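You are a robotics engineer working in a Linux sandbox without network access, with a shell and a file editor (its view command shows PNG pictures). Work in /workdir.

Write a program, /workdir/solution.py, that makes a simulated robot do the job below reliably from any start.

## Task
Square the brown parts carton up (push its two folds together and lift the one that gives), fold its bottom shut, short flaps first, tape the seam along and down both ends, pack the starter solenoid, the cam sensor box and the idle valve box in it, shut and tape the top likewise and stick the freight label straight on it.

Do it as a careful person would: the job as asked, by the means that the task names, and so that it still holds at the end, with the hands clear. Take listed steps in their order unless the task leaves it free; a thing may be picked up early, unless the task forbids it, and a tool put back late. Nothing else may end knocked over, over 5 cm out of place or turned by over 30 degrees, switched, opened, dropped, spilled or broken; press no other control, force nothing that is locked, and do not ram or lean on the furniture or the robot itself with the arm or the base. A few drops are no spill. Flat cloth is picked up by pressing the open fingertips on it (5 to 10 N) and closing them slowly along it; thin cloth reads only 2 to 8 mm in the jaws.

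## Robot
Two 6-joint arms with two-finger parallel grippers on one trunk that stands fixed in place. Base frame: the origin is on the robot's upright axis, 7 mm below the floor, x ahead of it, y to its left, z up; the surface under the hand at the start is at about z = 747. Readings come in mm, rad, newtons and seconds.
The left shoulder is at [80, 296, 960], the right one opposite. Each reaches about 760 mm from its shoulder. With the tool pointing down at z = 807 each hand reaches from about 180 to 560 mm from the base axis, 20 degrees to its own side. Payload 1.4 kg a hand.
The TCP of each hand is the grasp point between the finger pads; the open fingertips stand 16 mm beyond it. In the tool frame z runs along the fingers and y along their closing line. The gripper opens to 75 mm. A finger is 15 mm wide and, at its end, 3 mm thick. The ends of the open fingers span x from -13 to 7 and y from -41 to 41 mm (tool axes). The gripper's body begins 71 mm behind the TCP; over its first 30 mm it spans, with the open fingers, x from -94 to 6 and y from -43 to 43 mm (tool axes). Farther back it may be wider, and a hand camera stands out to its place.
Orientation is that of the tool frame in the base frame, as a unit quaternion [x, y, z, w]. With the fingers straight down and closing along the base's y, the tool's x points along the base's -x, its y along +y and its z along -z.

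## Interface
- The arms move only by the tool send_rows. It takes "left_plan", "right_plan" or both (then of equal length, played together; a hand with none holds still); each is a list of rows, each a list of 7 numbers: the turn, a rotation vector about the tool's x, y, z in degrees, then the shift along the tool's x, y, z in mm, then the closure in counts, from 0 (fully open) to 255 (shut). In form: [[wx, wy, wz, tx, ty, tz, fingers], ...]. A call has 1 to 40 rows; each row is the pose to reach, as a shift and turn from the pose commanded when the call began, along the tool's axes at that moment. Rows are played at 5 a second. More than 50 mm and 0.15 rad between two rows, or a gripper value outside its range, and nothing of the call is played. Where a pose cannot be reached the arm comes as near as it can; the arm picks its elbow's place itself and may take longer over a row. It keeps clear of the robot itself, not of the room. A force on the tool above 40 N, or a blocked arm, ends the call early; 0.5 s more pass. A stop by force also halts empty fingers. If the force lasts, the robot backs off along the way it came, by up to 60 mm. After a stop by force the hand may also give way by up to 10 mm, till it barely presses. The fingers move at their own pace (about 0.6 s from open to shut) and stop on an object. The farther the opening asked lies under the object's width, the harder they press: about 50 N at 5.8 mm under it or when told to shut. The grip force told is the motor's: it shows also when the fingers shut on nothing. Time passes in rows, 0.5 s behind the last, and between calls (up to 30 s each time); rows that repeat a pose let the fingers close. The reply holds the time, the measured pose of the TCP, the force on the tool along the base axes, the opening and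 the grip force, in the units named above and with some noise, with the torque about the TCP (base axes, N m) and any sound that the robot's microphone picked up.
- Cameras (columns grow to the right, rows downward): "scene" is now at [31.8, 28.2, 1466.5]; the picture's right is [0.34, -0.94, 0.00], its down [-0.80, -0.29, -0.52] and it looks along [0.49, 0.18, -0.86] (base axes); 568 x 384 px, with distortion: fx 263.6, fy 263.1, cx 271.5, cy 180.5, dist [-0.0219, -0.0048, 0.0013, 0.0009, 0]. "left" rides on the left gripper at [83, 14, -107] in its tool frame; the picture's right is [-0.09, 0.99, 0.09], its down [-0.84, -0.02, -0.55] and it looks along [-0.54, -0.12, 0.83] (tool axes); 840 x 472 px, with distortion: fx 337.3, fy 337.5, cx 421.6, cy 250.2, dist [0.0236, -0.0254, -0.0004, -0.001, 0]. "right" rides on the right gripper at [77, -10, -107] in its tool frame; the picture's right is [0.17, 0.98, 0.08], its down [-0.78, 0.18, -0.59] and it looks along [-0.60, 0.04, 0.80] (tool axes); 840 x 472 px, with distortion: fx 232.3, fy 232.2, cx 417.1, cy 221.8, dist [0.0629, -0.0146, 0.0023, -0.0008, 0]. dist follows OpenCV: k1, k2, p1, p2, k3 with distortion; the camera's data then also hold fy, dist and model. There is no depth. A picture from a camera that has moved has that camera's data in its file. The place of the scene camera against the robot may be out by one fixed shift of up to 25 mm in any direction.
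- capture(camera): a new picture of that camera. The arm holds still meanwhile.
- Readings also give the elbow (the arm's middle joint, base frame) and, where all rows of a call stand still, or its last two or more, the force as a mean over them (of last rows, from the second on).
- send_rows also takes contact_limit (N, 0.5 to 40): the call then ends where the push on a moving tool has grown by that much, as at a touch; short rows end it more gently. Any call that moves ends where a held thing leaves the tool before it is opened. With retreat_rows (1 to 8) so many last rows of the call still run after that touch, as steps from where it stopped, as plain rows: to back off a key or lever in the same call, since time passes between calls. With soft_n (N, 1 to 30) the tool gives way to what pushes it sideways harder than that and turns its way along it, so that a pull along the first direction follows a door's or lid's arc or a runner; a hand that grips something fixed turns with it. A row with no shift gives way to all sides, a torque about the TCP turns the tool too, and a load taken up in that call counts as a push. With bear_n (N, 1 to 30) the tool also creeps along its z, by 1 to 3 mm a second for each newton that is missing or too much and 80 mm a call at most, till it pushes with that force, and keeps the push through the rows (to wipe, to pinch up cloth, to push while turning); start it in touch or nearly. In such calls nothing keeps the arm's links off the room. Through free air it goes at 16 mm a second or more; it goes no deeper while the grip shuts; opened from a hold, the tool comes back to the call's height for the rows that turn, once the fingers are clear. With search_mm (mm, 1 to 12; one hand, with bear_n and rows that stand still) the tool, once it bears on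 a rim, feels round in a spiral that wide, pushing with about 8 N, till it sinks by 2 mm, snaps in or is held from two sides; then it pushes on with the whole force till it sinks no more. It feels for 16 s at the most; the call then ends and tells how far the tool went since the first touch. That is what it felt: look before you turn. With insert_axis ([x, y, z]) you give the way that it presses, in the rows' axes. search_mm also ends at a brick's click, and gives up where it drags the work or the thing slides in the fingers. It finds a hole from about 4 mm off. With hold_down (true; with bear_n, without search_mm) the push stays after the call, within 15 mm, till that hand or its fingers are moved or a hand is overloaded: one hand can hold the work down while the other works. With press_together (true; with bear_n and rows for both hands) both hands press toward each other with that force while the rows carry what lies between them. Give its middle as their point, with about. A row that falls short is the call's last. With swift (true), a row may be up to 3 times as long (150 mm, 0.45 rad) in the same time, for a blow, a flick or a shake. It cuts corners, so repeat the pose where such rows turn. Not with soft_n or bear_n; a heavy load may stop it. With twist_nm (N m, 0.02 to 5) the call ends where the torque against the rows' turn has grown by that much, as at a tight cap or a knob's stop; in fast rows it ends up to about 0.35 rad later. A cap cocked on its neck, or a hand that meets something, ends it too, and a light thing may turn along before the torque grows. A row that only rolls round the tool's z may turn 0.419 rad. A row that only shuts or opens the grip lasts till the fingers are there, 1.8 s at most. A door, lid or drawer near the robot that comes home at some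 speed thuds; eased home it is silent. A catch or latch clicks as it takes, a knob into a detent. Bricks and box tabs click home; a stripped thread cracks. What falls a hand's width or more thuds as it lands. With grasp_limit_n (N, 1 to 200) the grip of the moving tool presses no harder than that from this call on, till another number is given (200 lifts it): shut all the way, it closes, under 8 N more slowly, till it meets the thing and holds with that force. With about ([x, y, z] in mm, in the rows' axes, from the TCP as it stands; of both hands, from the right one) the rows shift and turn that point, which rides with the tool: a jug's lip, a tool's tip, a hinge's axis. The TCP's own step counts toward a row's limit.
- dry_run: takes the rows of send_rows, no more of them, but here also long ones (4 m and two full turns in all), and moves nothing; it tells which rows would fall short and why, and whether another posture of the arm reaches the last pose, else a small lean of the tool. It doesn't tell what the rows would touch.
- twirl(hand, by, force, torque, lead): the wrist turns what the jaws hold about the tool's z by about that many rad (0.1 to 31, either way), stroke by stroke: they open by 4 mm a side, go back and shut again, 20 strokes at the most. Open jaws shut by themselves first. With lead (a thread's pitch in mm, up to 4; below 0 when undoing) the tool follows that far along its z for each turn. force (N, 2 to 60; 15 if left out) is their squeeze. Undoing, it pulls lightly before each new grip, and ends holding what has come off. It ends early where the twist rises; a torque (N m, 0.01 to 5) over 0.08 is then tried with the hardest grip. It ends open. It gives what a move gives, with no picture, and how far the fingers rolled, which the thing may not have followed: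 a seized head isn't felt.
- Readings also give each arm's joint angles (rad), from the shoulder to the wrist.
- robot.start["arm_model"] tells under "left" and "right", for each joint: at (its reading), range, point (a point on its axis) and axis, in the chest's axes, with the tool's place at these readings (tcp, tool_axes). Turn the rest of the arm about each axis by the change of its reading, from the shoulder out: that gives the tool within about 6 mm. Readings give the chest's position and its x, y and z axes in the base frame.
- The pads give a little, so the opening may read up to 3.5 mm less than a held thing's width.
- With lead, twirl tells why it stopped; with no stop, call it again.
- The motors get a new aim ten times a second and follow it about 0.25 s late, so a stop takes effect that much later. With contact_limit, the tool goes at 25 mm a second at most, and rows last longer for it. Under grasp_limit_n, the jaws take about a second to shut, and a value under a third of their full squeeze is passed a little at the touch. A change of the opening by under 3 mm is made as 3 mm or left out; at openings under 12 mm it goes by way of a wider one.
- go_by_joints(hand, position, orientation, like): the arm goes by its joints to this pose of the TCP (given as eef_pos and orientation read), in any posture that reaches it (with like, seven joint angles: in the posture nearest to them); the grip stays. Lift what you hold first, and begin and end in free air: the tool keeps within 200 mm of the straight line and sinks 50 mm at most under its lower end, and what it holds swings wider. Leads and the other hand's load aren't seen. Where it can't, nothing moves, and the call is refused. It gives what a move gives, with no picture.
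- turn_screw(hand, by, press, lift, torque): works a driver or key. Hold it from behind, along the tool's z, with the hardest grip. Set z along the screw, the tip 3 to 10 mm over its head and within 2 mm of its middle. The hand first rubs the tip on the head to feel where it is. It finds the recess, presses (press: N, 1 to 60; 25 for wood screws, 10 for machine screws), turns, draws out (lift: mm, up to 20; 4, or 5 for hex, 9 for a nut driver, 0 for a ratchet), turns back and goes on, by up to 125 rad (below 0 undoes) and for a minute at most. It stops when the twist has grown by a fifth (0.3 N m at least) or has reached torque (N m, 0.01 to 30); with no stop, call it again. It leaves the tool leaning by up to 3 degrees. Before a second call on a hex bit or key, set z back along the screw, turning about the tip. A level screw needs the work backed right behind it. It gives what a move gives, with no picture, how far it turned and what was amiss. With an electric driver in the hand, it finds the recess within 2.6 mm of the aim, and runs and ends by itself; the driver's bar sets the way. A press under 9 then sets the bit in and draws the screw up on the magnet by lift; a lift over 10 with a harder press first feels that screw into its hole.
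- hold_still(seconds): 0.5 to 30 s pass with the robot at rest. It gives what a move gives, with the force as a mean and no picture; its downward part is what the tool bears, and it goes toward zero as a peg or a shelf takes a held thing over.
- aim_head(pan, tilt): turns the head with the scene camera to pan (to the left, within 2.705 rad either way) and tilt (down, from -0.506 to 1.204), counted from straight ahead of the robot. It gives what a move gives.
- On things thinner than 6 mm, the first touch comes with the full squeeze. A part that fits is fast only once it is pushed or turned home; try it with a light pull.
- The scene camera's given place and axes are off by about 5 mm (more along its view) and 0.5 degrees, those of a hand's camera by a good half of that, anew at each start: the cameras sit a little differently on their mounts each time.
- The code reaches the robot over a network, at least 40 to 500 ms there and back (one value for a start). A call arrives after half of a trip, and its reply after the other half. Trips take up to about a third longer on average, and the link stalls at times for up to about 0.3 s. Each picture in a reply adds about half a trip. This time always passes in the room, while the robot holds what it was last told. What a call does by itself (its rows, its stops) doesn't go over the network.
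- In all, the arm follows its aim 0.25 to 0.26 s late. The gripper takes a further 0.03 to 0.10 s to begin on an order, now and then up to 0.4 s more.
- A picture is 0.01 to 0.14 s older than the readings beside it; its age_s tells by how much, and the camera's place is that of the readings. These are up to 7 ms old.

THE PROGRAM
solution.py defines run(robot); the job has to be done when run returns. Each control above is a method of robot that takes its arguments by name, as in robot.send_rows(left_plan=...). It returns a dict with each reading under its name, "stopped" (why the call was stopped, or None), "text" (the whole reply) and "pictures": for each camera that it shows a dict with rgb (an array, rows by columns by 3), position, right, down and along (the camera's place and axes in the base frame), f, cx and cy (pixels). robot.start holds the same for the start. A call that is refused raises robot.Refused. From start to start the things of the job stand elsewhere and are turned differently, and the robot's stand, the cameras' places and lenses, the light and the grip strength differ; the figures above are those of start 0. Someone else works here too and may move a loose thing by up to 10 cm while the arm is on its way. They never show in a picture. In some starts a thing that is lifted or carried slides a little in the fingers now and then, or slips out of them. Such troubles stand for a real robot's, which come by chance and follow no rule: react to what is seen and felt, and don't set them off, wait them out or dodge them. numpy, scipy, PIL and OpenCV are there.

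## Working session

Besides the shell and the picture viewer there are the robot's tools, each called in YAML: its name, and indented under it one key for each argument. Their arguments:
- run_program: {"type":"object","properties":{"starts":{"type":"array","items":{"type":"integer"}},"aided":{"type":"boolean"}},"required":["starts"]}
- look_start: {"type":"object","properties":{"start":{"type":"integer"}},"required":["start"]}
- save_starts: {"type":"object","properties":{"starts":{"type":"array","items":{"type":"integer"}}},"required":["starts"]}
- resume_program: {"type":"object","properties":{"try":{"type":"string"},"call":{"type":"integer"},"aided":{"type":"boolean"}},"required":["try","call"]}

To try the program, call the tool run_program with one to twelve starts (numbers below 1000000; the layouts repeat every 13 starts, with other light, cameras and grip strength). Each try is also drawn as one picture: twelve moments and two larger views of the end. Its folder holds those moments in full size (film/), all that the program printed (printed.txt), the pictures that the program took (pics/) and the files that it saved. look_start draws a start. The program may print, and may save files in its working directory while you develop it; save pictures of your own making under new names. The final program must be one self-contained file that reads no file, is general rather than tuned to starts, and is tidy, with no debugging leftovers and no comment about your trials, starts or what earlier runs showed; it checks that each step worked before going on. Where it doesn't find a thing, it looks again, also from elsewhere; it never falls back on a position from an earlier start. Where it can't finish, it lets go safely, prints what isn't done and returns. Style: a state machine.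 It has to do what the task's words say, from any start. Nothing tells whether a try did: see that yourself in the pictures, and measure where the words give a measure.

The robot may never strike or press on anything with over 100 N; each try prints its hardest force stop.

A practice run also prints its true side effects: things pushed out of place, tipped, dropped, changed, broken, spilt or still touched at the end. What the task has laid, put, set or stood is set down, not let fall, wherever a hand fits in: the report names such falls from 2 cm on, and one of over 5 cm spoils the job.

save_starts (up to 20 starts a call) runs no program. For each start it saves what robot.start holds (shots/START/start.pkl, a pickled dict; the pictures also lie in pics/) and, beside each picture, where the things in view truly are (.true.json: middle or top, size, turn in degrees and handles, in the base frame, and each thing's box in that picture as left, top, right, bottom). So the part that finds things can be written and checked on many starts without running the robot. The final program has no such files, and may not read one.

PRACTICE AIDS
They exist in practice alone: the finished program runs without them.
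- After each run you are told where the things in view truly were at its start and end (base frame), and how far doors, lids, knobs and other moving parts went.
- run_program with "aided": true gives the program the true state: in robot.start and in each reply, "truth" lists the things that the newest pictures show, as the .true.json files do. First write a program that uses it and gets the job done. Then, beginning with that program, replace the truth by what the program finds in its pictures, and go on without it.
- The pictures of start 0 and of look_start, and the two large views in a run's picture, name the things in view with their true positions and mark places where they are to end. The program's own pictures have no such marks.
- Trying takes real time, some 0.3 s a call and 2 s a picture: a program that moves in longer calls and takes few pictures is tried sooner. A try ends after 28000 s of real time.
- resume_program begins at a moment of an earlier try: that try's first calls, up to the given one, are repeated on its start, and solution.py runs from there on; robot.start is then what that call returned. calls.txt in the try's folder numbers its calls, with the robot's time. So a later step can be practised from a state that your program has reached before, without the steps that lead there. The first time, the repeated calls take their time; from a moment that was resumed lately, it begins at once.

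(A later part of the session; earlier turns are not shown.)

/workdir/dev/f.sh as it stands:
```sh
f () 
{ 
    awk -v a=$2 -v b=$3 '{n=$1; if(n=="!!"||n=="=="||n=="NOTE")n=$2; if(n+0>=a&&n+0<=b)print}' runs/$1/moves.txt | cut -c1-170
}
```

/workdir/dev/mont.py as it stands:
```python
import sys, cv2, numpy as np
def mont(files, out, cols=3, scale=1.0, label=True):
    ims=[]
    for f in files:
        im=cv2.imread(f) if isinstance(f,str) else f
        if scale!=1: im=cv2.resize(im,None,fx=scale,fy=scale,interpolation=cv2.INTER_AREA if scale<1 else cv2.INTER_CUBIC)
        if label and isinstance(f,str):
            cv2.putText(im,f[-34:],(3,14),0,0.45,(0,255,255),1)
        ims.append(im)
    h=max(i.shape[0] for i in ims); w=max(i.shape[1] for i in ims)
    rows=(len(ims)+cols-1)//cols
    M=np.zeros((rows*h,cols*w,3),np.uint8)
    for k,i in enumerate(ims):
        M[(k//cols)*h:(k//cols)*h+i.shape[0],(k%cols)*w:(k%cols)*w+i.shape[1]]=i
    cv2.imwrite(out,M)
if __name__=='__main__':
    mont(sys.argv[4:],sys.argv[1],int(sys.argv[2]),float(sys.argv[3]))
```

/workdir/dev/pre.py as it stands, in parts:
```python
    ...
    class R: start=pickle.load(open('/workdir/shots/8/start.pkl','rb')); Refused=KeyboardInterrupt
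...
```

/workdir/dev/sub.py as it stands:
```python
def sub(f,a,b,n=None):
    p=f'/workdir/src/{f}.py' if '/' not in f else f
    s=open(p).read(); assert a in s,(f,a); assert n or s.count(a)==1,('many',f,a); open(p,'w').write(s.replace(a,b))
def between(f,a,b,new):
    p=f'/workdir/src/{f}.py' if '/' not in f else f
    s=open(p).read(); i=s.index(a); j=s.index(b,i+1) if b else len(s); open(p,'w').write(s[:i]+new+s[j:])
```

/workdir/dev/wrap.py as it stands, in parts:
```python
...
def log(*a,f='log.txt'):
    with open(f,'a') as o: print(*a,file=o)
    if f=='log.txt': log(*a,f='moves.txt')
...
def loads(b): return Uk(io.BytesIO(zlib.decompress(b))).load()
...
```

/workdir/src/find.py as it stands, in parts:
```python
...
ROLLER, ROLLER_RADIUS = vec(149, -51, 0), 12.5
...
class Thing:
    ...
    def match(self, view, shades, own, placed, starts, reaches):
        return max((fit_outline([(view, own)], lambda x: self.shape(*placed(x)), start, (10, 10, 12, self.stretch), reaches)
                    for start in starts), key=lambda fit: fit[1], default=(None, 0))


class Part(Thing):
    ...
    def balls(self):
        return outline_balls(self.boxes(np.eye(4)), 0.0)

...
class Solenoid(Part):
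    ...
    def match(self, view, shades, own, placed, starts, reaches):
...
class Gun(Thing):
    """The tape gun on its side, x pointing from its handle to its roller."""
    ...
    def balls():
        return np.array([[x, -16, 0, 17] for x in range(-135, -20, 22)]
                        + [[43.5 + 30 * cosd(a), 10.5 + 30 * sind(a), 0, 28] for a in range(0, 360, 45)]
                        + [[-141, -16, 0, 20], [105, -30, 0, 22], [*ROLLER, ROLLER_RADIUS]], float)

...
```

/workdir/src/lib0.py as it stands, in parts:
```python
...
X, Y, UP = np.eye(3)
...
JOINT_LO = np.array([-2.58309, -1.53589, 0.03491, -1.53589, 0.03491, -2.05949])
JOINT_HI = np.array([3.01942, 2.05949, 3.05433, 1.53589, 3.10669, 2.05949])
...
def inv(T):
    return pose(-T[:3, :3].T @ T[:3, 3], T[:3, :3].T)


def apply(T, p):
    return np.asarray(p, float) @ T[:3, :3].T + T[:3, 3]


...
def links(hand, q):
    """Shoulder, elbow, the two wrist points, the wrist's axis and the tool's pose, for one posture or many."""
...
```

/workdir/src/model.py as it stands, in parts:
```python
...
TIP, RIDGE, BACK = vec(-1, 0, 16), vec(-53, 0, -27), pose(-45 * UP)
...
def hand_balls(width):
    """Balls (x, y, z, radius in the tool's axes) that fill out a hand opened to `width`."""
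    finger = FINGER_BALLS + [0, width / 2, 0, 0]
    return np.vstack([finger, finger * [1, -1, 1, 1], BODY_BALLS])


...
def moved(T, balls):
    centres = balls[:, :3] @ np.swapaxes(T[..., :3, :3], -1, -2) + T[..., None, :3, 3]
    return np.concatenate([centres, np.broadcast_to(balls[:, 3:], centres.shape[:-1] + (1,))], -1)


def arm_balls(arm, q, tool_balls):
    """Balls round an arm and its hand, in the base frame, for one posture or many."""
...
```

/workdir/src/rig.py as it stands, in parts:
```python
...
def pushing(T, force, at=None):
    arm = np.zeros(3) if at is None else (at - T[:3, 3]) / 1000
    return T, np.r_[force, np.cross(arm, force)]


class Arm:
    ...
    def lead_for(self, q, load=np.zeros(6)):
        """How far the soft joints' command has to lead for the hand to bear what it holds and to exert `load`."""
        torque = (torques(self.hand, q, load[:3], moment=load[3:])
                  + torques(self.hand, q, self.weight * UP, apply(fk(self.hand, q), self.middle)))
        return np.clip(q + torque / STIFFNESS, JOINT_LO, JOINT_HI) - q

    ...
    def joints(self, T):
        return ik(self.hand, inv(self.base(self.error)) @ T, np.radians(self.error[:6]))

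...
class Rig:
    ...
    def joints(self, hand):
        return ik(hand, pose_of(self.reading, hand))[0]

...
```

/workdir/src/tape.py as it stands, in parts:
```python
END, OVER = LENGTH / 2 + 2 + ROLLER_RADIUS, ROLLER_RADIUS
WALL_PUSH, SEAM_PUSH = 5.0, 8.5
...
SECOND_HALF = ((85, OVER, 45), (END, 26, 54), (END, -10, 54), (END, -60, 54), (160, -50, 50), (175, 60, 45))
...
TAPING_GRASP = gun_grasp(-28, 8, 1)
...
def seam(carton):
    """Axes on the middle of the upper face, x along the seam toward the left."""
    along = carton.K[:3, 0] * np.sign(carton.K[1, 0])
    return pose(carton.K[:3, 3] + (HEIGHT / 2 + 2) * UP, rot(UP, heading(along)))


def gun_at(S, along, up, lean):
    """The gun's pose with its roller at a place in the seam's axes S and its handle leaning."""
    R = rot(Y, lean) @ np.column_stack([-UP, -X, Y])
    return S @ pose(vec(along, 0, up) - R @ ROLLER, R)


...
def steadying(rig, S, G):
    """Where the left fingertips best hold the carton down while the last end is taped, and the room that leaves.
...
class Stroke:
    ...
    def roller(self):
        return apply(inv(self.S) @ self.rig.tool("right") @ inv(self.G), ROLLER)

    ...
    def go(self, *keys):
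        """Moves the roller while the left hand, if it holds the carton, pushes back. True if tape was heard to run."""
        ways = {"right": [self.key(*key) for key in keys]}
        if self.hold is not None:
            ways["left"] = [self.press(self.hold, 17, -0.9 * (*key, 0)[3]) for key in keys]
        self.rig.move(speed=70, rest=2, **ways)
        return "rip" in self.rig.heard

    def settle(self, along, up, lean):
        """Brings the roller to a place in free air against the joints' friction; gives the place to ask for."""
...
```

```bash
cd /workdir && cat > /tmp/a.py <<'E'
exec(open('/workdir/dev/pre.py').read())
import copy,re
def nominal(arm):
    a=copy.copy(arm); a.error=np.zeros(18); return a
def near(A,B):
    d=np.linalg.norm(A[:,None,:3]-B[None,:,:3],axis=-1)-A[:,None,3]-B[None,:,3]; i,j=np.unravel_index(d.argmin(),d.shape); return f'{d.min():.0f}({i},{j})'
for r,ss in ((99,range(78,88)),(93,range(66,78))):
  for s in ss:
    D=glob.glob(f'/workdir/runs/{r:03d}_start{s}')
    if not D: continue
    ns=[int(l.split()[0]) for l in open(D[0]+'/log.txt') if re.match(r'\d+  grasp',l)][1::2]
    for n in ns[:2]:
        job=loads(open(f'{D[0]}/v_{n:03d}.pkl','rb').read())['job']; rig=job.rig
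        S=seam(job.carton); G=TAPING_GRASP
        l,rr=rig.arms['left'],rig.arms['right']
        T,_=steadying(rig,S,G); ql=l.joints(T)[0]
        qlp=ql+l.lead_for(ql,pushing(T,-17*UP+4.5*S[:3,0],apply(T,TIP))[1])
        out=[]
        for p in ((130,-10,54),(130,-58,54)):
            A=gun_at(S,*p); q=rr.joints(A@G)[0]
            qp=q+rr.lead_for(q,pushing(A@G,-5*S[:3,0],apply(A,ROLLER))[1])
            L=arm_balls(nominal(l),qlp,hand_balls(0)); R=arm_balls(nominal(rr),qp,hand_balls(22)); Gb=arm_balls(nominal(rr),qp,moved(inv(G),Gun.balls()))[10:]
            sh,el,*_=links('right',qp); up=np.array([[*(sh+t*(el-sh)),48] for t in np.linspace(0,1,6)])
            out.append(f"hand {near(L,R)} gun {near(L,Gb)} own {near(up,R[9:])} q3 {qp[2]:.2f} q4 {qp[3]:.2f} q5 {qp[4]:.2f}|")
        print(s,n,*out)
print(JOINT_LO,JOINT_HI)
E
python3 /tmp/a.py; grep -E "^  (220|26[1-8]) " runs/099_start79/moves.txt | cut -c1-200
```

```text
78 203 hand 77(2,10) gun 58(0,14) own 182(2,40) q3 2.50 q4 -0.72 q5 2.07| hand 84(2,10) gun 48(0,14) own 163(1,40) q3 2.62 q4 -0.98 q5 2.07|
78 451 hand 89(2,10) gun 49(0,14) own 150(3,0) q3 2.66 q4 -1.14 q5 2.15| hand 102(2,24) gun 56(1,14) own 122(3,0) q3 2.71 q4 -1.43 q5 2.16|
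79 202 hand 63(3,24) gun 18(1,14) own 174(1,40) q3 2.54 q4 -0.66 q5 2.01| hand 81(1,37) gun 20(44,6) own 156(1,40) q3 2.65 q4 -0.94 q5 2.01|
79 244 hand 50(3,24) gun 17(1,14) own 165(1,40) q3 2.58 q4 -0.66 q5 1.96| hand 69(3,24) gun 16(44,15) own 147(1,40) q3 2.70 q4 -0.94 q5 1.96|
80 208 hand 74(2,10) gun 61(0,14) own 181(2,40) q3 2.51 q4 -0.73 q5 2.04| hand 81(2,10) gun 52(0,14) own 161(1,40) q3 2.63 q4 -1.00 q5 2.04|
80 419 hand 87(2,10) gun 51(0,14) own 145(2,0) q3 2.71 q4 -1.13 q5 2.26| hand 102(2,24) gun 61(1,14) own 115(3,0) q3 2.76 q4 -1.45 q5 2.26|
81 202 hand 71(2,10) gun 51(44,16) own 168(1,40) q3 2.57 q4 -0.68 q5 2.01| hand 82(2,24) gun 50(41,15) own 145(1,40) q3 2.70 q4 -0.95 q5 2.01|
81 407 hand 84(1,10) gun 58(0,14) own 145(2,0) q3 2.71 q4 -1.13 q5 2.14| hand 97(2,24) gun 58(0,14) own 116(3,0) q3 2.76 q4 -1.45 q5 2.14|
82 202 hand 82(2,10) gun 60(44,16) own 170(1,40) q3 2.57 q4 -0.69 q5 2.00| hand 96(2,24) gun 56(41,15) own 148(1,40) q3 2.69 q4 -0.97 q5 2.00|
82 410 hand 81(1,10) gun 63(0,14) own 159(3,0) q3 2.54 q4 -1.19 q5 1.79| hand 88(2,10) gun 56(0,14) own 135(3,0) q3 2.58 q4 -1.44 q5 1.79|
83 241 hand 72(2,10) gun 62(1,2) own 172(1,40) q3 2.56 q4 -0.78 q5 1.99| hand 80(2,24) gun 52(0,14) own 151(1,40) q3 2.68 q4 -1.06 q5 1.99|
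84 203 hand 68(2,10) gun 57(44,16) own 164(1,40) q3 2.60 q4 -0.73 q5 1.94| hand 76(2,10) gun 35(41,16) own 140(1,40) q3 2.73 q4 -1.02 q5 1.94|
84 392 hand 88(2,10) gun 60(0,14) own 160(3,0) q3 2.51 q4 -1.22 q5 1.85| hand 94(54,10) gun 59(1,14) own 136(3,0) q3 2.55 q4 -1.47 q5 1.86|
85 202 hand 72(2,10) gun 55(44,16) own 176(1,40) q3 2.53 q4 -0.67 q5 1.98| hand 80(2,24) gun 50(0,14) own 155(1,40) q3 2.66 q4 -0.94 q5 1.98|
85 410 hand 82(2,10) gun 52(0,14) own 149(3,0) q3 2.67 q4 -1.14 q5 1.93| hand 95(2,24) gun 56(1,14) own 120(3,0) q3 2.73 q4 -1.44 q5 1.93|
86 204 hand 74(2,24) gun 45(1,14) own 152(1,40) q3 2.65 q4 -0.69 q5 1.96| hand 87(3,24) gun 46(44,15) own 132(1,40) q3 2.77 q4 -0.99 q5 1.96|
86 424 hand 92(2,24) gun 47(0,14) own 152(3,0) q3 2.63 q4 -1.14 q5 2.13| hand 61(54,10) gun 49(54,11) own 128(3,0) q3 2.66 q4 -1.42 q5 2.13|
87 214 hand 64(2,10) gun 39(1,14) own 171(1,40) q3 2.55 q4 -0.60 q5 1.99| hand 77(2,24) gun 37(1,14) own 151(1,40) q3 2.67 q4 -0.87 q5 1.99|
87 400 hand 87(2,24) gun 11(54,15) own 143(1,40) q3 2.72 q4 -1.06 q5 2.01| hand 100(40,10) gun 8(54,6) own 120(3,0) q3 2.77 q4 -1.39 q5 2.01|
66 203 hand 61(3,24) gun 18(1,14) own 175(1,40) q3 2.54 q4 -0.67 q5 2.02| hand 76(3,24) gun 22(1,14) own 157(1,40) q3 2.65 q4 -0.94 q5 2.02|
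67 210 hand 74(1,10) gun 58(0,14) own 185(2,40) q3 2.49 q4 -0.74 q5 2.08| hand 83(2,24) gun 49(0,14) own 165(3,0) q3 2.61 q4 -1.00 q5 2.09|
69 202 hand 71(2,10) gun 36(44,16) own 137(1,40) q3 2.70 q4 -0.58 q5 1.79| hand 79(3,24) gun 22(44,16) own 109(0,40) q3 2.86 q4 -0.88 q5 1.79|
70 202 hand 70(2,10) gun 58(1,2) own 171(1,40) q3 2.57 q4 -0.78 q5 2.04| hand 79(2,24) gun 50(0,14) own 151(1,40) q3 2.68 q4 -1.06 q5 2.04|
70 434 hand 91(1,10) gun 60(0,14) own 153(3,0) q3 2.55 q4 -1.25 q5 1.89| hand 98(2,10) gun 56(0,14) own 130(3,0) q3 2.58 q4 -1.50 q5 1.90|
74 214 hand 62(2,10) gun 37(1,14) own 175(1,40) q3 2.53 q4 -0.62 q5 1.99| hand 75(2,24) gun 34(1,14) own 155(1,40) q3 2.65 q4 -0.88 q5 1.99|
76 203 hand 68(1,10) gun 60(0,14) own 175(2,40) q3 2.55 q4 -0.76 q5 2.09| hand 78(1,10) gun 50(0,14) own 154(1,40) q3 2.67 q4 -1.03 q5 2.09|
76 478 hand 86(1,10) gun 50(0,14) own 156(3,0) q3 2.55 q4 -1.21 q5 2.04| hand 101(2,24) gun 55(0,14) own 132(3,0) q3 2.59 q4 -1.46 q5 2.04|
77 215 hand 76(2,10) gun 65(1,2) own 167(1,40) q3 2.58 q4 -0.67 q5 1.97| hand 84(2,24) gun 58(0,14) own 145(1,40) q3 2.71 q4 -0.95 q5 1.98|
77 430 hand 88(2,10) gun 52(0,14) own 150(3,0) q3 2.66 q4 -1.14 q5 2.04| hand 101(2,24) gun 53(1,14) own 122(3,0) q3 2.71 q4 -1.43 q5 2.05|
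[-2.6 -1.5  0.  -1.5  0.  -2.1] [3.  2.1 3.1 1.5 3.1 2.1]
  220 down_the_near_end<tape r[285 35 1054] d[8 1 55] r[5 -9 -2] F[-4 2 3] o21.8 l[483 -21 934] d[-4 2 0] r[0 1 0] F[4 -2 17] o0.0 rip
  261 settle<down_the_near_end r[269 29 1051] d[1 1 4] r[1 0 0] F[0 1 -4] o21.8 l[502 -40 936] d[-5 4 1] r[1 1 0] F[0 0 18] o0.0
  262 down_the_near_end<tape r[292 6 1057] d[20 -20 10] r[-2 -4 -7] F[0 1 -3] o21.8 l[500 -40 935] d[-7 4 -1] r[1 2 0] F[2 -2 18] o0.0
  263 down_the_near_end<tape r[268 30 1055] d[3 0 8] r[2 -1 -1] F[0 0 -5] o21.8 l[502 -40 936] d[-5 4 1] r[1 2 0] F[-1 2 18] o0.0
  264 settle<down_the_near_end r[268 29 1041] d[1 0 4] r[1 -1 0] F[0 0 -3] o21.8 l[502 -40 936] d[-5 4 1] r[1 2 0] F[0 0 18] o0.0
  265 settle<down_the_near_end r[268 29 1041] d[2 0 -1] r[0 0 0] F[-1 0 -5] o21.8 l[502 -40 936] d[-5 4 1] r[1 2 0] F[0 1 18] o0.0
  266 settle<down_the_near_end r[267 29 1046] d[2 -1 1] r[1 0 0] F[1 0 -4] o21.8 l[502 -40 936] d[-5 4 1] r[1 2 0] F[-1 1 18] o0.0
  267 down_the_near_end<tape r[273 27 1053] d[1 2 7] r[1 -1 0] F[-4 3 -3] o21.8 l[500 -40 935] d[-7 4 -1] r[1 2 0] F[5 -2 18] o0.0 rip
  268 down_the_near_end<tape r[279 27 1054] d[8 2 55] r[6 -9 -2] F[-4 3 2] o21.8 l[500 -40 934] d[-7 4 -1] r[1 2 0] F[4 -3 17] o0.0 rip
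```

View /workdir/runs/099_start79/film/10_602s.png

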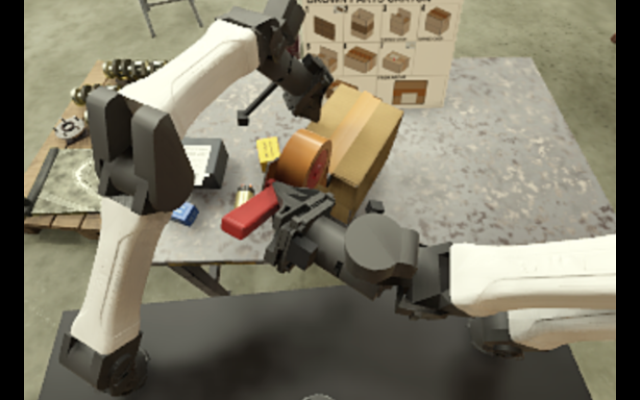

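```bash
cd /workdir && cat > dev/near.py <<'E'
import glob,re,sys
for r in sys.argv[1:]:
  for D in sorted(glob.glob(f'/workdir/runs/{r}_start*')):
    L=open(D+'/moves.txt').read().split('\n'); row=[]
    for a,b in zip(L,L[1:]):
        if 'down_the_near_end' in a and 'roller' in b:
            k,g=re.findall(r'\[([^\]]*)\]',b); k=k.split(); g=g.split()
            if k[0]=='175': print(D[-10:],*row,'snap' if 'snap' in a else 'NO'); row=[]
            else: row.append(('P' if len(k)==4 else '')+f"{k[1]}:{g[0]},{g[2]}"+('r' if 'rip' in a else ''))
E
python3 dev/near.py 090 093 099
```

```text
90_start65 12:106,8r -6:138,-4 -10:134,-8 P-10:127,-8r P-58:127,-51r snap
90_start65 12:104,7r -6:138,-5 P-7:100,9r -7:137,-5 -19:136,-16 -14:135,-15 -11:135,-11 P-11:126,-10r P-58:126,-55r snap
90_start66 12:106,11r -6:139,-3 -11:134,-7 P-11:129,-5r P-58:129,-48r snap
90_start70 12:106,8r -6:139,-5 -9:134,-7 P-9:125,-3r P-58:126,-50r snap
90_start71 12:106,9r -6:139,-4 -10:133,-6 P-10:125,-5r P-58:125,-52r snap
90_start71 12:106,8r -6:139,-3 -11:134,-8 P-11:124,-7r P-58:124,-52r snap
90_start72 12:104,7r -6:138,-3 -11:136,-7 P-11:97,9 -11:138,-7 -17:135,-13 P-17:126,-12r P-58:126,-50r snap
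90_start72 12:105,6r -6:140,-4 -10:136,-8 P-10:99,7r -10:137,-7 -17:135,-12 P-17:126,-14 -17:137,-16 P-17:126,-14 -17:139,-16 P-58:126,-50r snap
90_start73 12:105,10r -6:138,-3 -11:134,-8 P-11:128,-7r P-58:128,-50r snap
90_start73 12:107,9r -6:137,-3 -11:135,-8 P-11:127,-8r P-58:128,-53r snap
90_start75 12:107,9r -6:139,-3 -11:134,-8 P-11:127,-7r P-58:127,-49r snap
90_start75 12:105,7r -6:139,-3 -11:135,-8 P-11:126,-7r P-58:126,-51r snap
93_start66 12:104,11r -6:138,-4 -10:134,-6 P-10:128,-4r P-58:129,-48r snap
93_start67 12:105,8r -6:139,-5 -9:135,-6 P-9:124,-6r P-58:124,-52r snap
93_start69 12:104,7r -6:139,-5 -9:135,-7 P-9:100,10 -9:138,-6 -18:135,-14 P-18:126,-13r P-58:126,-49r snap
93_start70 12:105,7r -6:139,-4 -10:135,-7 P-10:126,-6r P-58:126,-51r snap
93_start70 12:105,7r -6:138,-5 -9:135,-7 P-9:124,-6r P-58:124,-51r snap
93_start74 12:105,11r -6:138,-2 -12:134,-8 P-12:128,-7r P-58:129,-48r snap
93_start76 12:106,8r -6:138,-4 -10:135,-7 P-10:127,-7r P-58:127,-53r snap
93_start76 12:106,8r -6:139,-4 -10:134,-8 P-10:126,-9r P-58:126,-52r snap
93_start77 12:107,7r -6:138,-4 -10:134,-7 P-10:102,10r -10:136,-6 -18:135,-13 P-18:126,-13r P-58:126,-50r snap
93_start77 12:104,6r -6:139,-5 -9:135,-6 P-9:99,8 -9:138,-7 -17:135,-14 P-17:127,-15r P-58:127,-54r snap
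99_start78 12:104,6r -6:138,-3 -11:135,-8 P-11:126,-7r P-58:126,-51r snap
99_start78 12:104,5r -6:138,-5 -9:136,-7 P-9:101,7r -9:137,-7 -17:135,-15 -14:135,-15 -12:135,-11 P-12:123,-9 -12:137,-12 -22:135,-20 -19:135,-21 -15:136,-16 P-15:123,-13 -15:137,-15 P-58:123,-54r snap
99_start79 12:105,9r -6:139,-2 -12:134,-7 P-12:128,-4r P-58:114,8r NO
99_start79 12:106,9r -6:137,-3 -11:135,-7 P-11:93,9 -11:136,-2 -20:134,-16 -16:134,-16 -12:136,-11 P-12:129,-4r P-58:114,8r NO
99_start80 12:103,7r -6:141,-5 -9:135,-7 P-9:124,-6r P-58:125,-51r snap
99_start80 12:105,6r -6:139,-5 -9:134,-7 P-9:125,-7r P-58:125,-55r snap
99_start81 12:106,7r -6:139,-3 -11:134,-8 P-11:126,-7r P-58:126,-50r snap
99_start81 12:105,6r -6:140,-5 -9:133,-7 P-9:98,7 -9:138,-8 -16:135,-12 P-16:124,-14r P-58:125,-53r snap
99_start82 12:105,8r -6:139,-4 -10:134,-7 P-10:127,-6r P-58:127,-51r snap
99_start82 12:107,8r -6:138,-4 -10:135,-7 P-10:125,-3r P-58:125,-50r snap
99_start83 12:105,7r -6:139,-4 -10:133,-7 P-10:127,-8r P-58:126,-51r snap
99_start84 12:106,10r -6:140,-4 -10:134,-8 P-10:126,-6r P-58:126,-50r snap
99_start84 12:105,8r -6:139,-3 -11:134,-7 P-11:124,-7r P-58:124,-50r snap
99_start85 12:107,7r -6:139,-1 -13:136,-8 P-13:126,-8r P-58:126,-50r snap
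99_start85 12:106,6r -6:139,-4 -10:134,-6 P-10:96,8r -10:137,-6 -18:136,-12 P-18:125,-12r P-58:125,-50r snap
99_start86 12:105,10r -6:138,-2 -12:134,-10 -9:135,-9 P-9:127,-5r P-58:127,-49r snap
99_start86 12:107,8r -6:138,-4 -10:135,-8 P-10:126,-6r P-58:126,-52r snap
99_start87 12:106,11r -6:139,-3 -11:133,-7 P-11:128,-7r P-58:129,-49r snap
99_start87 12:106,9r -6:138,-2 -12:135,-9 P-12:129,-8r P-58:129,-51r snap
```

```bash
cd /workdir && python3 - <<'E'
exec(open('/workdir/dev/sub.py').read())
between('tape',"        for edge in (-7, -12, -17):","        self.go((END, -58, 54), *SECOND_HALF[-2:])",'''        for edge in (-8, -12, -17):
            _, up = self.settle(END + 6, edge, 54)
            self.go((END, up, 54), (END, up - 3, 54, -3.5), (END, up - 13, 54, -WALL_PUSH))
            if self.roller()[2] < -8:
                break
            self.go((END + 8, up, 54))
        self.go((END, -58, 54, -WALL_PUSH))
''')
E
sed -n '/def down_the_near_end/,/^def seam_gapes/p' src/tape.py | tail -20; sed -n '/== .* tape_bottom 0/,$p' runs/099_start83/log.txt | cut -c1-160; . dev/f.sh; f 099_start83 212 223 | grep -v "^[0-9=!]"; sed -n '/^class Thing/,/^class Part/p;/^class Gun/,/^class Feeder/p;/^def seek(/,/^def find_flat/p' src/find.py
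```

```text
            asked += edge - self.roller()[0]
            if self.go((asked, OVER, 50, 1, 6.5)) and self.roller()[0] > 102:
                break
        self.go((108, OVER + 4, 50), (110, 28, 52), (END + 9, 26, 54), (END + 7, -6, 54))
        for edge in (-8, -12, -17):
            _, up = self.settle(END + 6, edge, 54)
            self.go((END, up, 54), (END, up - 3, 54, -3.5), (END, up - 13, 54, -WALL_PUSH))
            if self.roller()[2] < -8:
                break
            self.go((END + 8, up, 54))
        self.go((END, -58, 54, -WALL_PUSH))
        self.go((END, -58, 54), *SECOND_HALF[-2:])
        cut, self.hold = "snap" in rig.heard, None
        rig.move(left=[T, T @ BACK])
        park(rig, "left")
        if not cut:
            raise Failed("the tape was not heard to part at the near end")


def seam_gapes(rig, carton):
== 205 tape_bottom 0 471 s cpu 39
205 tape 1
207  confirm gun [430 -570 32] [437 -573 31] 1.0 0.81 T[449 -568 762 31 0]
211  grasp [-1.4  0.2  0.3] [ 0.  -0.9  0. ] 1.0
!! 212 a move ended early, stopped in row 6 (right hand): the held thing left the tool @ check_arrival<travel<reach_for_carton<shut_flaps
== 212 tape_bottom 1 484 s cpu 40
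219  locate gun [475 -636 42] 1.0 0.85 T[488 -635 762 41 0]
219  seen 0 [490 -103 147] d [0 0 0] 85 [88 41 88 48] [86 88] |  |[545 -38 864] y146 t90
219 seek_all_over
220  locate gun [475 -636 42] 1.0 0.85 T[488 -635 762 41 0]
220  place gun_stand [430 -570 32] -24
220 move_gun [430 -570 32]
220 draw_out
220  place draw_out [-40 40 0] 22
!! 222 a move ended early, stopped in row 18 (right hand): the force on the tool passed its limit at 40 N (the readin @ check_arrival<draw_out<move_gun<tape
== 222 tape_bottom 2 507 s cpu 43
229  seen 0 [490 -103 147] d [0 0 0] 85 [88 40 88 48] [87 87] |  |[545 -38 864] y146 t90
229 seek_all_over
230  locate gun [464 -624 42] 1.0 0.85 T[477 -622 762 41 0]
230  place gun_stand [430 -570 32] -6
230 move_gun [430 -570 32]
230 draw_out
230  place draw_out [0 40 0] 22
234 seek_all_over
235  locate gun [464 -583 42] 1.0 0.86 T[477 -581 762 41 0]
235 tape 1
237  confirm gun [464 -583 42] [466 -587 41] 1.0 0.83 T[477 -581 762 41 0]
241  grasp [ 0.9  0.5 -0.2] [ 0.  -1.3  0. ] 1.0
248  grasp [-0.2 -0.1 -0. ] [0.  1.7 0. ] 1.0
NOTE 272 ['heard: thud']
!! 272 a move ended early, stopped in row 31 (right hand): the held thing left the tool @ check_arrival<travel<tape<tape
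END 272 tape_bottom 628 s cpu 48
  212 travel<reach_for_carton r[488 -593 898] d[15 -4 24] r[-1 -5 0] F[-2 1 -1] o0.0
  213 withdraw<step l[322 428 1008] d[0 0 0] r[0 0 0] F[0 0 0] o0.0 r[488 -593 898] d[15 -4 25] r[-1 -5 0] F[0 0 0] o0.0
  215 withdraw<step r[488 -593 898] d[15 -4 24] r[-1 -5 0] F[0 0 0] o20.0
  216 back_off<withdraw r[470 -587 989] d[1 0 1] r[0 0 0] F[0 0 0] o20.0
  217 travel<park r[159 -584 1004] d[1 1 1] r[0 0 0] F[1 -1 0] o20.0
  221 travel<draw_out r[490 -616 854] d[-3 -1 5] r[0 0 0] F[-1 1 0] o0.0
  222 draw_out<move_gun r[463 -586 810] d[0 0 0] r[0 0 0] F[0 0 -1] o0.0
  223 withdraw<step l[322 427 1008] d[0 0 0] r[0 0 0] F[0 1 0] o0.0 r[459 -584 808] d[-4 3 -2] r[1 1 0] F[-1 -1 1] o0.0
class Thing:
    """Something on the bench: its pose P, `level` above the bench, and its scale against the nominal size.

    Each kind tells its colour, its solids of that colour, the marks that find it and the boxes that it fills."""
    area, yaws, least, stretch, overhang = (190, 760, -300, 520), range(0, 360, 10), 0.8, 1e-3, 400
    hand, middle = "left", np.zeros(3)

    def __init__(self, name, colour, level):
        self.name, self.colour, self.level = name, colour, level
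        self.P, self.scale, self.plainness, self.lost = None, 1.0, 1.0, True

    def paint(self, shades):
        return likeness(shades, self.colour)

    def shape(self, P, scale):
        return [apply(P, scale * solid) for solid in self.solids]

    def presence(self, view, likely):
        """How much of the thing's place shows its colour; NaN if the place is hidden."""
        inside = likely[silhouette(view, self.shape(self.P, self.scale)) > 0]
        return np.nanmean(inside) if np.isfinite(inside).sum() > 0.3 * len(inside) else np.nan

    def guess(self, rig, view, shades, hidden):
        """The score of the likeliest place on the bench, its x, y and yaw, and the map of the thing's colour."""
        own = np.where(hidden | off_bench(rig, view, self.overhang), 0, self.paint(shades)).astype(np.float32)
        dark, bare = (np.where(hidden, blank, image).astype(np.float32)
                      for image, blank in ((darkness(shades), 0), (bareness(shades), 0.6)))
        return *search(view, rig.table, self.area, self.yaws, self.marks(own, dark, bare)), own

    def locate(self, rig, view, shades, hidden):
        """Looks for the thing all over the bench, but not at the hidden pixels. False if it is not there."""
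        score, (x, y, yaw), own = self.guess(rig, view, shades, hidden)
        if score < self.least:
            return False
        self.P = pose([x, y, rig.table + self.scale * self.level], rot(UP, yaw))
        own[hidden] = np.nan
        self.fit(rig, view, shades, own, 0.3, (5, 3, 2))
        self.plainness, self.lost = self.presence(view, own), False
        self.lay(rig, self.P)
        return True

    def lay(self, rig, P):
        self.P, rig.things[self.name], rig.room[self.name] = P, self, self.boxes(P)

    def hold(self, rig, hand, G):
        """Notes that a hand has taken the thing off the bench, with the tool at G in the thing's axes."""
        rig.room.pop(self.name, None)
        rig.arms[hand].take(moved(inv(G), self.balls()), self.weight, apply(inv(G), self.middle), self.P @ G)

    def confirm(self, rig, camera):
        """Takes a last look before the thing is gripped, and corrects its pose by that."""
        view = rig.look(camera)
        shades = against_bench(view, rig.table, *self.P[:2, 3], 170)
        own = np.where(hidden_by_arms(rig, view), np.nan, self.paint(shades)).astype(np.float32)
        fits = self.fit(rig, view, shades, own, 0.55, (5, 3, 2) if camera == "scene" else (16, 9, 5, 2.5))
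        self.lay(rig, self.P)
        self.lost = self.presence(view, own) < (0.35 if fits else 0.6) * self.plainness
        if self.lost:
            raise Failed(f"the {self.name} is no longer where it was")

    def fit(self, rig, view, shades, own, least, reaches):
        """Sets the thing where the picture shows its outline, if at least that share of the outline fits."""
        def placed(x):
            scale = 1 + np.clip(x[3], -0.12, 0.12)
            return pose([*(self.P[:2, 3] + x[:2]), rig.table + scale * self.level], rot(UP, x[2]) @ self.P[:3, :3]), scale

        x, share = self.match(view, shades, own, placed, [vec(0, 0, yaw, 0) for yaw in self.turns], reaches)
        if share >= least:
            self.P, self.scale = placed(x)
        return share >= least

    def match(self, view, shades, own, placed, starts, reaches):
        return max((fit_outline([(view, own)], lambda x: self.shape(*placed(x)), start, (10, 10, 12, self.stretch), reaches)
                    for start in starts), key=lambda fit: fit[1], default=(None, 0))


class Part(Thing):
class Gun(Thing):
    """The tape gun on its side, x pointing from its handle to its roller."""
    area, yaws, turns, least = (130, 850, -720, -160), range(0, 360, 6), (0,), 0.75
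    hand, weight, middle, crown = "right", 4.4, vec(22, -5, -3), vec(30, 2, 26)

    @staticmethod
    def balls():
        return np.array([[x, -16, 0, 17] for x in range(-135, -20, 22)]
                        + [[43.5 + 30 * cosd(a), 10.5 + 30 * sind(a), 0, 28] for a in range(0, 360, 45)]
                        + [[-141, -16, 0, 20], [105, -30, 0, 22], [*ROLLER, ROLLER_RADIUS]], float)

    def __init__(self):
        super().__init__("gun", RED, 29.0)
        self.solids = [drum_edges(pose([43.5, 10.5, 26]), 36.7, 0.1), *box_edges([(pose([-81, -16, 0]), (133, 22, 28))])]

    def marks(self, own, dark, bare):
        return [(own, 0.8, patch(43.5, 10.5, 55, 50, 50, 12)), (own, -0.4, rim(43.5, 10.5, 55, 88, 88)),
                (own, 0.6, patch(-75, -16, 37, 110, 0, 10)), (own, -0.3, rim(-95, -16, 33, 140, 70))]

    def boxes(self, P):
        return [(P @ pose([-82, -16, 0]), (134, 24, 40)), (P @ pose([43.5, 10.5, -2]), (109, 109, 54)),
                (P @ pose([125, -35, -2]), (74, 58, 54))]


class Feeder(Thing):
def seek(rig, thing, view, shades, arms):
    others = [name for name in (*rig.things, "carton") if name != thing.name]
    return thing.locate(rig, view, shades, arms | covered(rig, view, others))


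def look_down_on(rig, hand, x, y):
    """Like `survey`, but of one part of the bench and by a hand's camera."""
    mount = rig.arms[hand].mount
    sight, aims = mount[:3, :3] @ unit((0, -0.36, 1)), attitudes(-UP, 61, 12, 20)
    tools = tip_at(vec(x, y, rig.table), aims @ frame(sight, Y).T, mount[:3, 3] + 400 * sight)
    _, (T,) = handiest(rig, tools[:, None], 75, np.minimum(tools[:, 2, 3] - rig.table - 110, 25),
                       "a part of the bench cannot be looked at", -60 * aims[:, 2, 2], (hand,), ())
    travel(rig, hand, T, OPEN, rest=3)
    view = rig.look(hand)
    return view, against_bench(view, rig.table, x, y, 200), hidden_by_arms(rig, view)


def seek_all_over(rig, thing):
    """Looks for a thing with the head, and then spot by spot with a hand's camera, the likeliest spot first."""
    sight = survey(rig)
    found = seek(rig, thing, *sight)
    likeliest = thing.guess(rig, *sight)[1][:2]
    near, far, right, left = thing.area
    spots = patch((near + far) / 2, (right + left) / 2, 0, far - near - 200, left - right - 200, 200)[:, :2]
    for spot in sorted([likeliest, *spots], key=lambda spot: np.linalg.norm(spot - likeliest)):
        with suppress(Failed):
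            found = found or (seek(rig, thing, *look_down_on(rig, thing.hand, *spot))
                              and seek(rig, thing, *look_down_on(rig, thing.hand, *thing.P[:2, 3])))
    park(rig)
    return found


def find(rig, thing):
    if not seek_all_over(rig, thing):
        raise Failed(f"the {thing.name} is nowhere to be seen")


def draw_out(rig, thing, grip_room):
    """Slides a thing, by the shut fingertips on its crown, to where grip_room(its pose) is wide. False if it cannot."""
    crown, hand, skip = apply(thing.P, thing.crown), thing.hand, (thing.name,)
    tools = tip_at(crown, attitudes(-UP, 60, 12, 20), TIP)
    upright = np.minimum(4 * (moved(tools, behind_tips()) @ vec(0, 0, 1, -1) - crown[2]).min(1) + 10, -20 * tools[:, 2, 2])
    clear = min(footing(rig, thing.boxes(thing.P), skip), 8)

    def ways(shift):
        return np.stack([pose(step) @ tools for step in (40 * UP, 0 * UP, shift / 2, shift, shift + 40 * UP)], 1)

    def spare(shift):
        return np.minimum(leeway(rig, hand, ways(shift), (*skip, "arm"), 0), upright)

    def rooms(shift):
        yield on_bench(rig, *(crown + shift)[:2]) - 50
        yield 3 * (min(footing(rig, thing.boxes(pose(s * shift) @ thing.P), skip) for s in (0.2, 0.45, 0.7, 1)) - clear) + 20
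        yield grip_room(pose(shift) @ thing.P)
        yield 1.5 * spare(shift).max()

    shift, room = roomiest(places_round(np.zeros(3), range(-280, 121, 40), range(-160, 201, 40), 0)[1:], rooms, 18)
    if room < 5:
        return False
    above, *way, _ = ways(shift)[np.argmax(spare(shift))]
    down = 3 + 1.4 * thing.weight
    travel(rig, hand, above, SHUT)
    thing.lost = True
    rig.move(speed=55, rest=2, **{hand: [way[0], pushing(way[0], -down * UP)] + [
        pushing(T, 0.35 * (down + thing.weight) * unit(shift) - down * UP, apply(T, TIP)) for T in way]})
    rig.move(speed=80, **{hand: [rig.tool(hand), pose(40 * UP) @ rig.tool(hand)]})
    thing.lay(rig, pose(shift) @ thing.P)
    park(rig, hand)
    find(rig, thing)
    return True


def card_map(rig, view, shades, arms):
    return view, np.where(arms | covered(rig, view, rig.things), np.nan, likeness(shades, BROWN)).astype(np.float32)


def fit_carton(found, carton):
    """The carton as the map shows it, and the share of its outline that fits."""
    flaps = np.r_[carton.bottom, carton.top]
    skew = 0 if carton.square < 5 or carton.bottom.min() > 80 else 8 if carton.bottom.max() < 15 else 3
    spread = np.r_[25, 25, 8, skew, 5 * ((flaps > 15) & (flaps < 80))]
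    free = spread > 0

    def changed(x):
        d = np.zeros(12)
        d[free] = x
        rise = WIDTH / 2 * abs(carton.K[2, 1]) * (sind(carton.square + d[3]) - sind(carton.square))
        return Carton(pose(rise * UP) @ carton.shifted(*d[:3]), carton.square + d[3], carton.bottom + d[4:8], carton.top + d[8:])

    x, share = fit_outline([found], lambda x: box_edges(changed(x).boxes()), np.zeros(free.sum()), spread[free])
    return changed(x), share


def search_carton(rig, found, carton, reach, swing):
    """The carton shifted and turned to where most of it is card-coloured."""
    (x, y, z), (view, likely) = carton.K[:3, 3], found
    boxes = carton.boxes(pose([0, 0, z - rig.table], carton.K[:3, :3]))
    points = outline_balls([(T, 0.9 * np.array(size)) for T, size in boxes])[::2, :3]
    points[:, 2] = 12 * np.round(points[:, 2] / 12)
    marks = [(np.nan_to_num(likely, nan=0.3), np.mean(points[:, 2] == level), points[points[:, 2] == level])
             for level in np.unique(points[:, 2])]
    _, place = search(view, rig.table, (x - reach, x + reach, y - reach, y + reach), range(-swing, swing + 1, 4), marks)
    return carton.at(carton.shifted(*(place - [x, y, 0])))


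def find_flat_carton(rig, view, shades, arms):
```

```bash
cd /workdir && cat src/see.py | sed -n 1,183p; sed -n 1,32p src/find.py | grep -v "^$" | head -40; ls runs/091_start6/pics runs/092_start44/pics
```

```text
CORNERS = np.array([[x, y, z] for x in (-0.5, 0.5) for y in (-0.5, 0.5) for z in (-0.5, 0.5)])
EDGE_POINTS = np.array([[a + s * (b - a), a + (s + 0.02) * (b - a)] for i, a in enumerate(CORNERS) for b in CORNERS[:i]
                        if np.abs(a - b).sum() == 1 for s in np.linspace(0.06, 0.92, 9)])


def tones(rgb):
    """The logarithms of red over green, of green over blue, and of the brightness."""
    logs = np.log(cv2.GaussianBlur(np.asarray(rgb, np.float32), (0, 0), 0.7) + 6)
    return np.dstack([logs[..., :2] - logs[..., 1:], logs.mean(-1)])


def against_bench(view, table, x, y, reach):
    """The picture's tones less those of the bench round x, y, which is the least warm of the wide surfaces there."""
    found = tones(view.rgb)
    near = pick(found, view.project(level_grid(x - reach, x + reach, y - reach, y + reach, table, reach / 25)), np.nan)
    near = near[~np.isnan(near[..., 0])]
    if len(near) < 50:
        return found - np.median(found, (0, 1))
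    warmth = near[:, 0] + near[:, 1]
    return found - np.median(near[np.abs(warmth - np.percentile(warmth, 30)) < 0.15], 0)


def likeness(shades, colour):
    """A map that is 1 where the tones have that colour and falls to 0 at the bench's."""
    axis = np.asarray(colour) / np.sum(np.square(colour))
    along, aside = shades[..., :2] @ axis, shades[..., :2] @ vec(-axis[1], axis[0])
    return (np.clip(along, 0, 1) * np.clip(2 - 3 * np.abs(aside) / np.maximum(along, 1), 0, 1)).astype(np.float32)


def darkness(shades):
    return np.clip(-1.7 * shades[..., 2] - 0.5, 0, 1)


def bareness(shades):
    return np.clip(2 - 10 * np.linalg.norm(shades[..., :2], axis=-1), 0, 1) * (1 - darkness(shades))


def silhouette(view, hulls, scale=1):
    mask = np.zeros((scale * view.h, scale * view.w), np.uint8)
    for points in hulls:
        px = view.project(points.reshape(-1, 3))
        px = px[px[:, 0] > -9e3]
        if len(px) > 2:
            cv2.fillConvexPoly(mask, cv2.convexHull(np.round(scale * (px + 0.5) - 0.5).astype(np.int32)), 1)
    return mask


def pick(image, px, border=0):
    px = px.astype(np.float32)
    return cv2.remap(image, px[..., 0], px[..., 1], cv2.INTER_LINEAR, borderValue=border)


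def corners(boxes):
    return np.concatenate([apply(T, CORNERS * size) for T, size in boxes])


def box_edges(boxes):
    return [apply(T, EDGE_POINTS * size) for T, size in boxes]


def drum_edges(T, radius, length):
    """Edge points of a cylinder along the z axis of T."""
    def at(angle, s):
        return radius * cosd(angle), radius * sind(angle), s * length
    rims = [[at(a, s), at(a + 3, s)] for a in range(0, 360, 15) for s in (-0.5, 0.5)]
    sides = [[at(a, s), at(a, s + 0.03)] for a in range(0, 360, 20) for s in np.linspace(-0.4, 0.4, 6)]
    return apply(T, np.array(rims + sides))


def outline_matches(view, likely, solids, reach):
    """For the edge points on the solids' outline: their numbers, normals and the nearest step in the map."""
    px = view.project(np.concatenate(solids))
    run = px[:, 1] - px[:, 0]
    length = np.linalg.norm(run, axis=1)
    px, normal = px[:, 0], run[:, ::-1] * [1, -1] / (length[:, None] + 1e-9)
    sides = pick(silhouette(view, solids, 3).astype(np.float32),
                 3 * (px[:, None] + normal[:, None] * [[-0.7], [0.7]] + 0.5) - 0.5, np.nan)
    normal *= np.sign(sides[:, :1] - sides[:, 1:])
    on = np.flatnonzero((np.abs(sides[:, 0] - sides[:, 1]) > 0.9) & (length > 0.08))
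    if not len(on):
        return on, normal[on], px[on], 0
    steps = np.arange(-reach - 3, reach + 3.1, 0.25)
    profile = pick(likely, px[on, None] + normal[on, None] * steps[:, None], np.nan)
    seen = ~np.isnan(profile).any(1)
    taps = np.linspace(-3, 3, 25)
    taps = -taps * np.exp(-taps ** 2 / 3)
    fall = np.lib.stride_tricks.sliding_window_view(np.nan_to_num(profile), 25, 1) @ taps / taps[:12].sum()
    best = np.argmax(fall * (1 - 0.3 * (steps[12:-12] / reach) ** 2), 1)
    good = seen & (fall.max(1) > 0.25) & (best > 0) & (best < fall.shape[1] - 1)
    return on[good], normal[on[good]], (px[on] + normal[on] * steps[12:-12][best, None])[good], int(seen.sum())


def fit_outline(maps, shape, x, spread, reaches=(12, 7, 4, 2.5)):
    """Fits shape(x), a list of convex solids, to maps of (view, likeness). Also gives the share of it that fits."""
    prior, share = np.array(x, float), 0.0
    for reach in reaches:
        found = [outline_matches(view, likely, shape(x), reach) for view, likely in maps]

        def residuals(x):
            points = np.concatenate(shape(x))[:, 0]
            return np.concatenate([((view.project(points[on]) - target) * normal).sum(1)
                                   for (view, _), (on, normal, target, _) in zip(maps, found)])

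        if sum(len(f[0]) for f in found) < 8:
            return prior, 0.0
        x = refine(residuals, x, spread, 4, prior, reach / 4)
        share = np.sum(np.abs(residuals(x)) < 1.2) / sum(f[3] for f in found)
    return x, share


def grain(image, faint):
    """The edges of an image as complex numbers: twice their direction, and a length that nears 1 where they are not faint."""
    image = cv2.GaussianBlur(image, (0, 0), 1.2)
    slope = np.atleast_3d(cv2.Sobel(image, -1, 1, 0) + 1j * cv2.Sobel(image, -1, 0, 1))
    return (slope ** 2).sum(-1) / ((np.abs(slope) ** 2).sum(-1) + faint ** 2)


def fit_drawing(view, shades, own, bounds, pieces, starts, steps):
    """Fits pieces(x), convex solids with their tones from back to front, to a picture's edges within the bounds.

    Pieces of tone 1 are to lie on the map `own`, whose NaN pixels are hidden. Also gives how well the edges match."""
    px = view.project(bounds)
    px = np.clip(px[px[:, 0] > -9e3], 0, [view.w, view.h]).astype(int)
    if len(px) < 2 or np.ptp(px, axis=0).min() < 8:
        return starts[0], 0.0
    low, high = px.min(0), px.max(0)
    zoom = 0.8 * np.linalg.norm(bounds.mean(0) - view.T[:3, 3]) / view.K[0, 0]
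    shades, own = (cv2.resize(image[low[1]:high[1], low[0]:high[0]], None, fx=zoom, fy=zoom, interpolation=cv2.INTER_CUBIC)
                   for image in (shades, own))
    seen = np.isfinite(own)
    edges = grain(shades, 0.25)[seen].conj()

    def matches(x):
        drawing = np.zeros(seen.shape, np.float32)
        for points, tone in pieces(x):
            outline = np.round(16 * (zoom * (view.project(points) + 0.5 - low) - 0.5)).astype(np.int32)
            cv2.fillConvexPoly(drawing, cv2.convexHull(outline), tone, shift=4)
        drawn, coloured = grain(drawing, 0.8)[seen], own[seen & (drawing == 1)]
        return vec((drawn * edges).real.sum() / (np.abs(drawn).sum() + 100), coloured.sum() / (len(coloured) + 100))

    simplex = np.vstack([np.zeros(len(steps)), np.diag(steps)]) - 0.2 * np.array(steps)
    best = min((minimize(lambda x: -matches(x) @ (1, 0.35), x, method="Nelder-Mead",
                         options={"initial_simplex": x + simplex, "maxfev": 90}) for x in starts), key=lambda fit: fit.fun)
    return best.x, matches(best.x)[0]


def patch(x, y, z, length, width, step=14.0):
    """Points that fill a level rectangle."""
    return np.array([[x + u, y + v, z] for u in np.linspace(-length / 2, length / 2, 1 + round(length / step))
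                     for v in np.linspace(-width / 2, width / 2, 1 + round(width / step))])


def rim(x, y, z, length, width, step=20.0):
    points = patch(x, y, z, length, width, step)
    return points[(np.abs(points[:, 0] - x) > length / 2 - 1) | (np.abs(points[:, 1] - y) > width / 2 - 1)]


def search(view, table, area, yaws, marks):
    """The best score that marks (a map, a weight, level points) collect in an area, and the x, y and yaw of it."""
    step, best = 4.0, (-1e9,)
    pad = 2 + int(max(np.linalg.norm(points[:, :2], axis=1).max() for _, _, points in marks) / step)
    grid = level_grid(*(np.array(area) + pad * step * vec(-1, 1, -1, 1)), table, step)
    layers = [weight / len(points) * cv2.GaussianBlur(view.sample(grid + points[0, 2] * UP, image), (0, 0), 0.8)
              for image, weight, points in marks]
    for yaw in yaws:
        total = sum(layer[pad - i:-pad - i, pad - j:-pad - j] for layer, (_, _, points) in zip(layers, marks)
                    for i, j, _ in np.round(points @ rot(UP, yaw).T / step).astype(int))
        _, value, _, (col, row) = cv2.minMaxLoc(total)
        best = max(best, (value, *grid[pad + row, pad + col, :2], yaw))
    return best[0], vec(*best[1:])


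def hidden_by_arms(rig, view, loads=True):
    """The pixels that the arms, and their loads, may cover."""
    mask, eye = np.zeros((view.h, view.w), np.uint8), view.T[:3, 3]
    ring = np.column_stack([cosd(np.arange(0, 360, 30)), sind(np.arange(0, 360, 30)), np.zeros(12)])
    for hand, arm in rig.arms.items():
        width = rig.opening(hand)
        balls = arm_balls(arm, rig.joints(hand), tool_balls(arm, width) if loads else hand_balls(width))
        away = np.linalg.norm(balls[:, :3] - eye, axis=1)
        mask |= silhouette(view, [b[:3] + (b[3] + 3 + d / 100) * ring @ frame(b[:3] - eye, view.T[:3, 1]).T
                                  for b, d in zip(balls, away) if d > b[3] + 75])
    return mask > 0
BROWN, RED, BLUE, YELLOW, BRASS = (0.2, 0.3), (0.5, 0.03), (-0.22, -0.27), (0.17, 0.65), (0.08, 0.25)
ROLLER, ROLLER_RADIUS = vec(149, -51, 0), 12.5
LABEL, FEEDER, OVERHANG = vec(114, 76, 0.4), vec(118, 120, 75), 24.0
class Thing:
    """Something on the bench: its pose P, `level` above the bench, and its scale against the nominal size.
    Each kind tells its colour, its solids of that colour, the marks that find it and the boxes that it fills."""
    area, yaws, least, stretch, overhang = (190, 760, -300, 520), range(0, 360, 10), 0.8, 1e-3, 400
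    hand, middle = "left", np.zeros(3)
    def __init__(self, name, colour, level):
        self.name, self.colour, self.level = name, colour, level
        self.P, self.scale, self.plainness, self.lost = None, 1.0, 1.0, True
    def paint(self, shades):
        return likeness(shades, self.colour)
    def shape(self, P, scale):
        return [apply(P, scale * solid) for solid in self.solids]
    def presence(self, view, likely):
        """How much of the thing's place shows its colour; NaN if the place is hidden."""
        inside = likely[silhouette(view, self.shape(self.P, self.scale)) > 0]
        return np.nanmean(inside) if np.isfinite(inside).sum() > 0.3 * len(inside) else np.nan
    def guess(self, rig, view, shades, hidden):
        """The score of the likeliest place on the bench, its x, y and yaw, and the map of the thing's colour."""
        own = np.where(hidden | off_bench(rig, view, self.overhang), 0, self.paint(shades)).astype(np.float32)
        dark, bare = (np.where(hidden, blank, image).astype(np.float32)
                      for image, blank in ((darkness(shades), 0), (bareness(shades), 0.6)))ls: cannot access 'runs/091_start6/pics': No such file or directory
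ls: cannot access 'runs/092_start44/pics': No such file or directory
```

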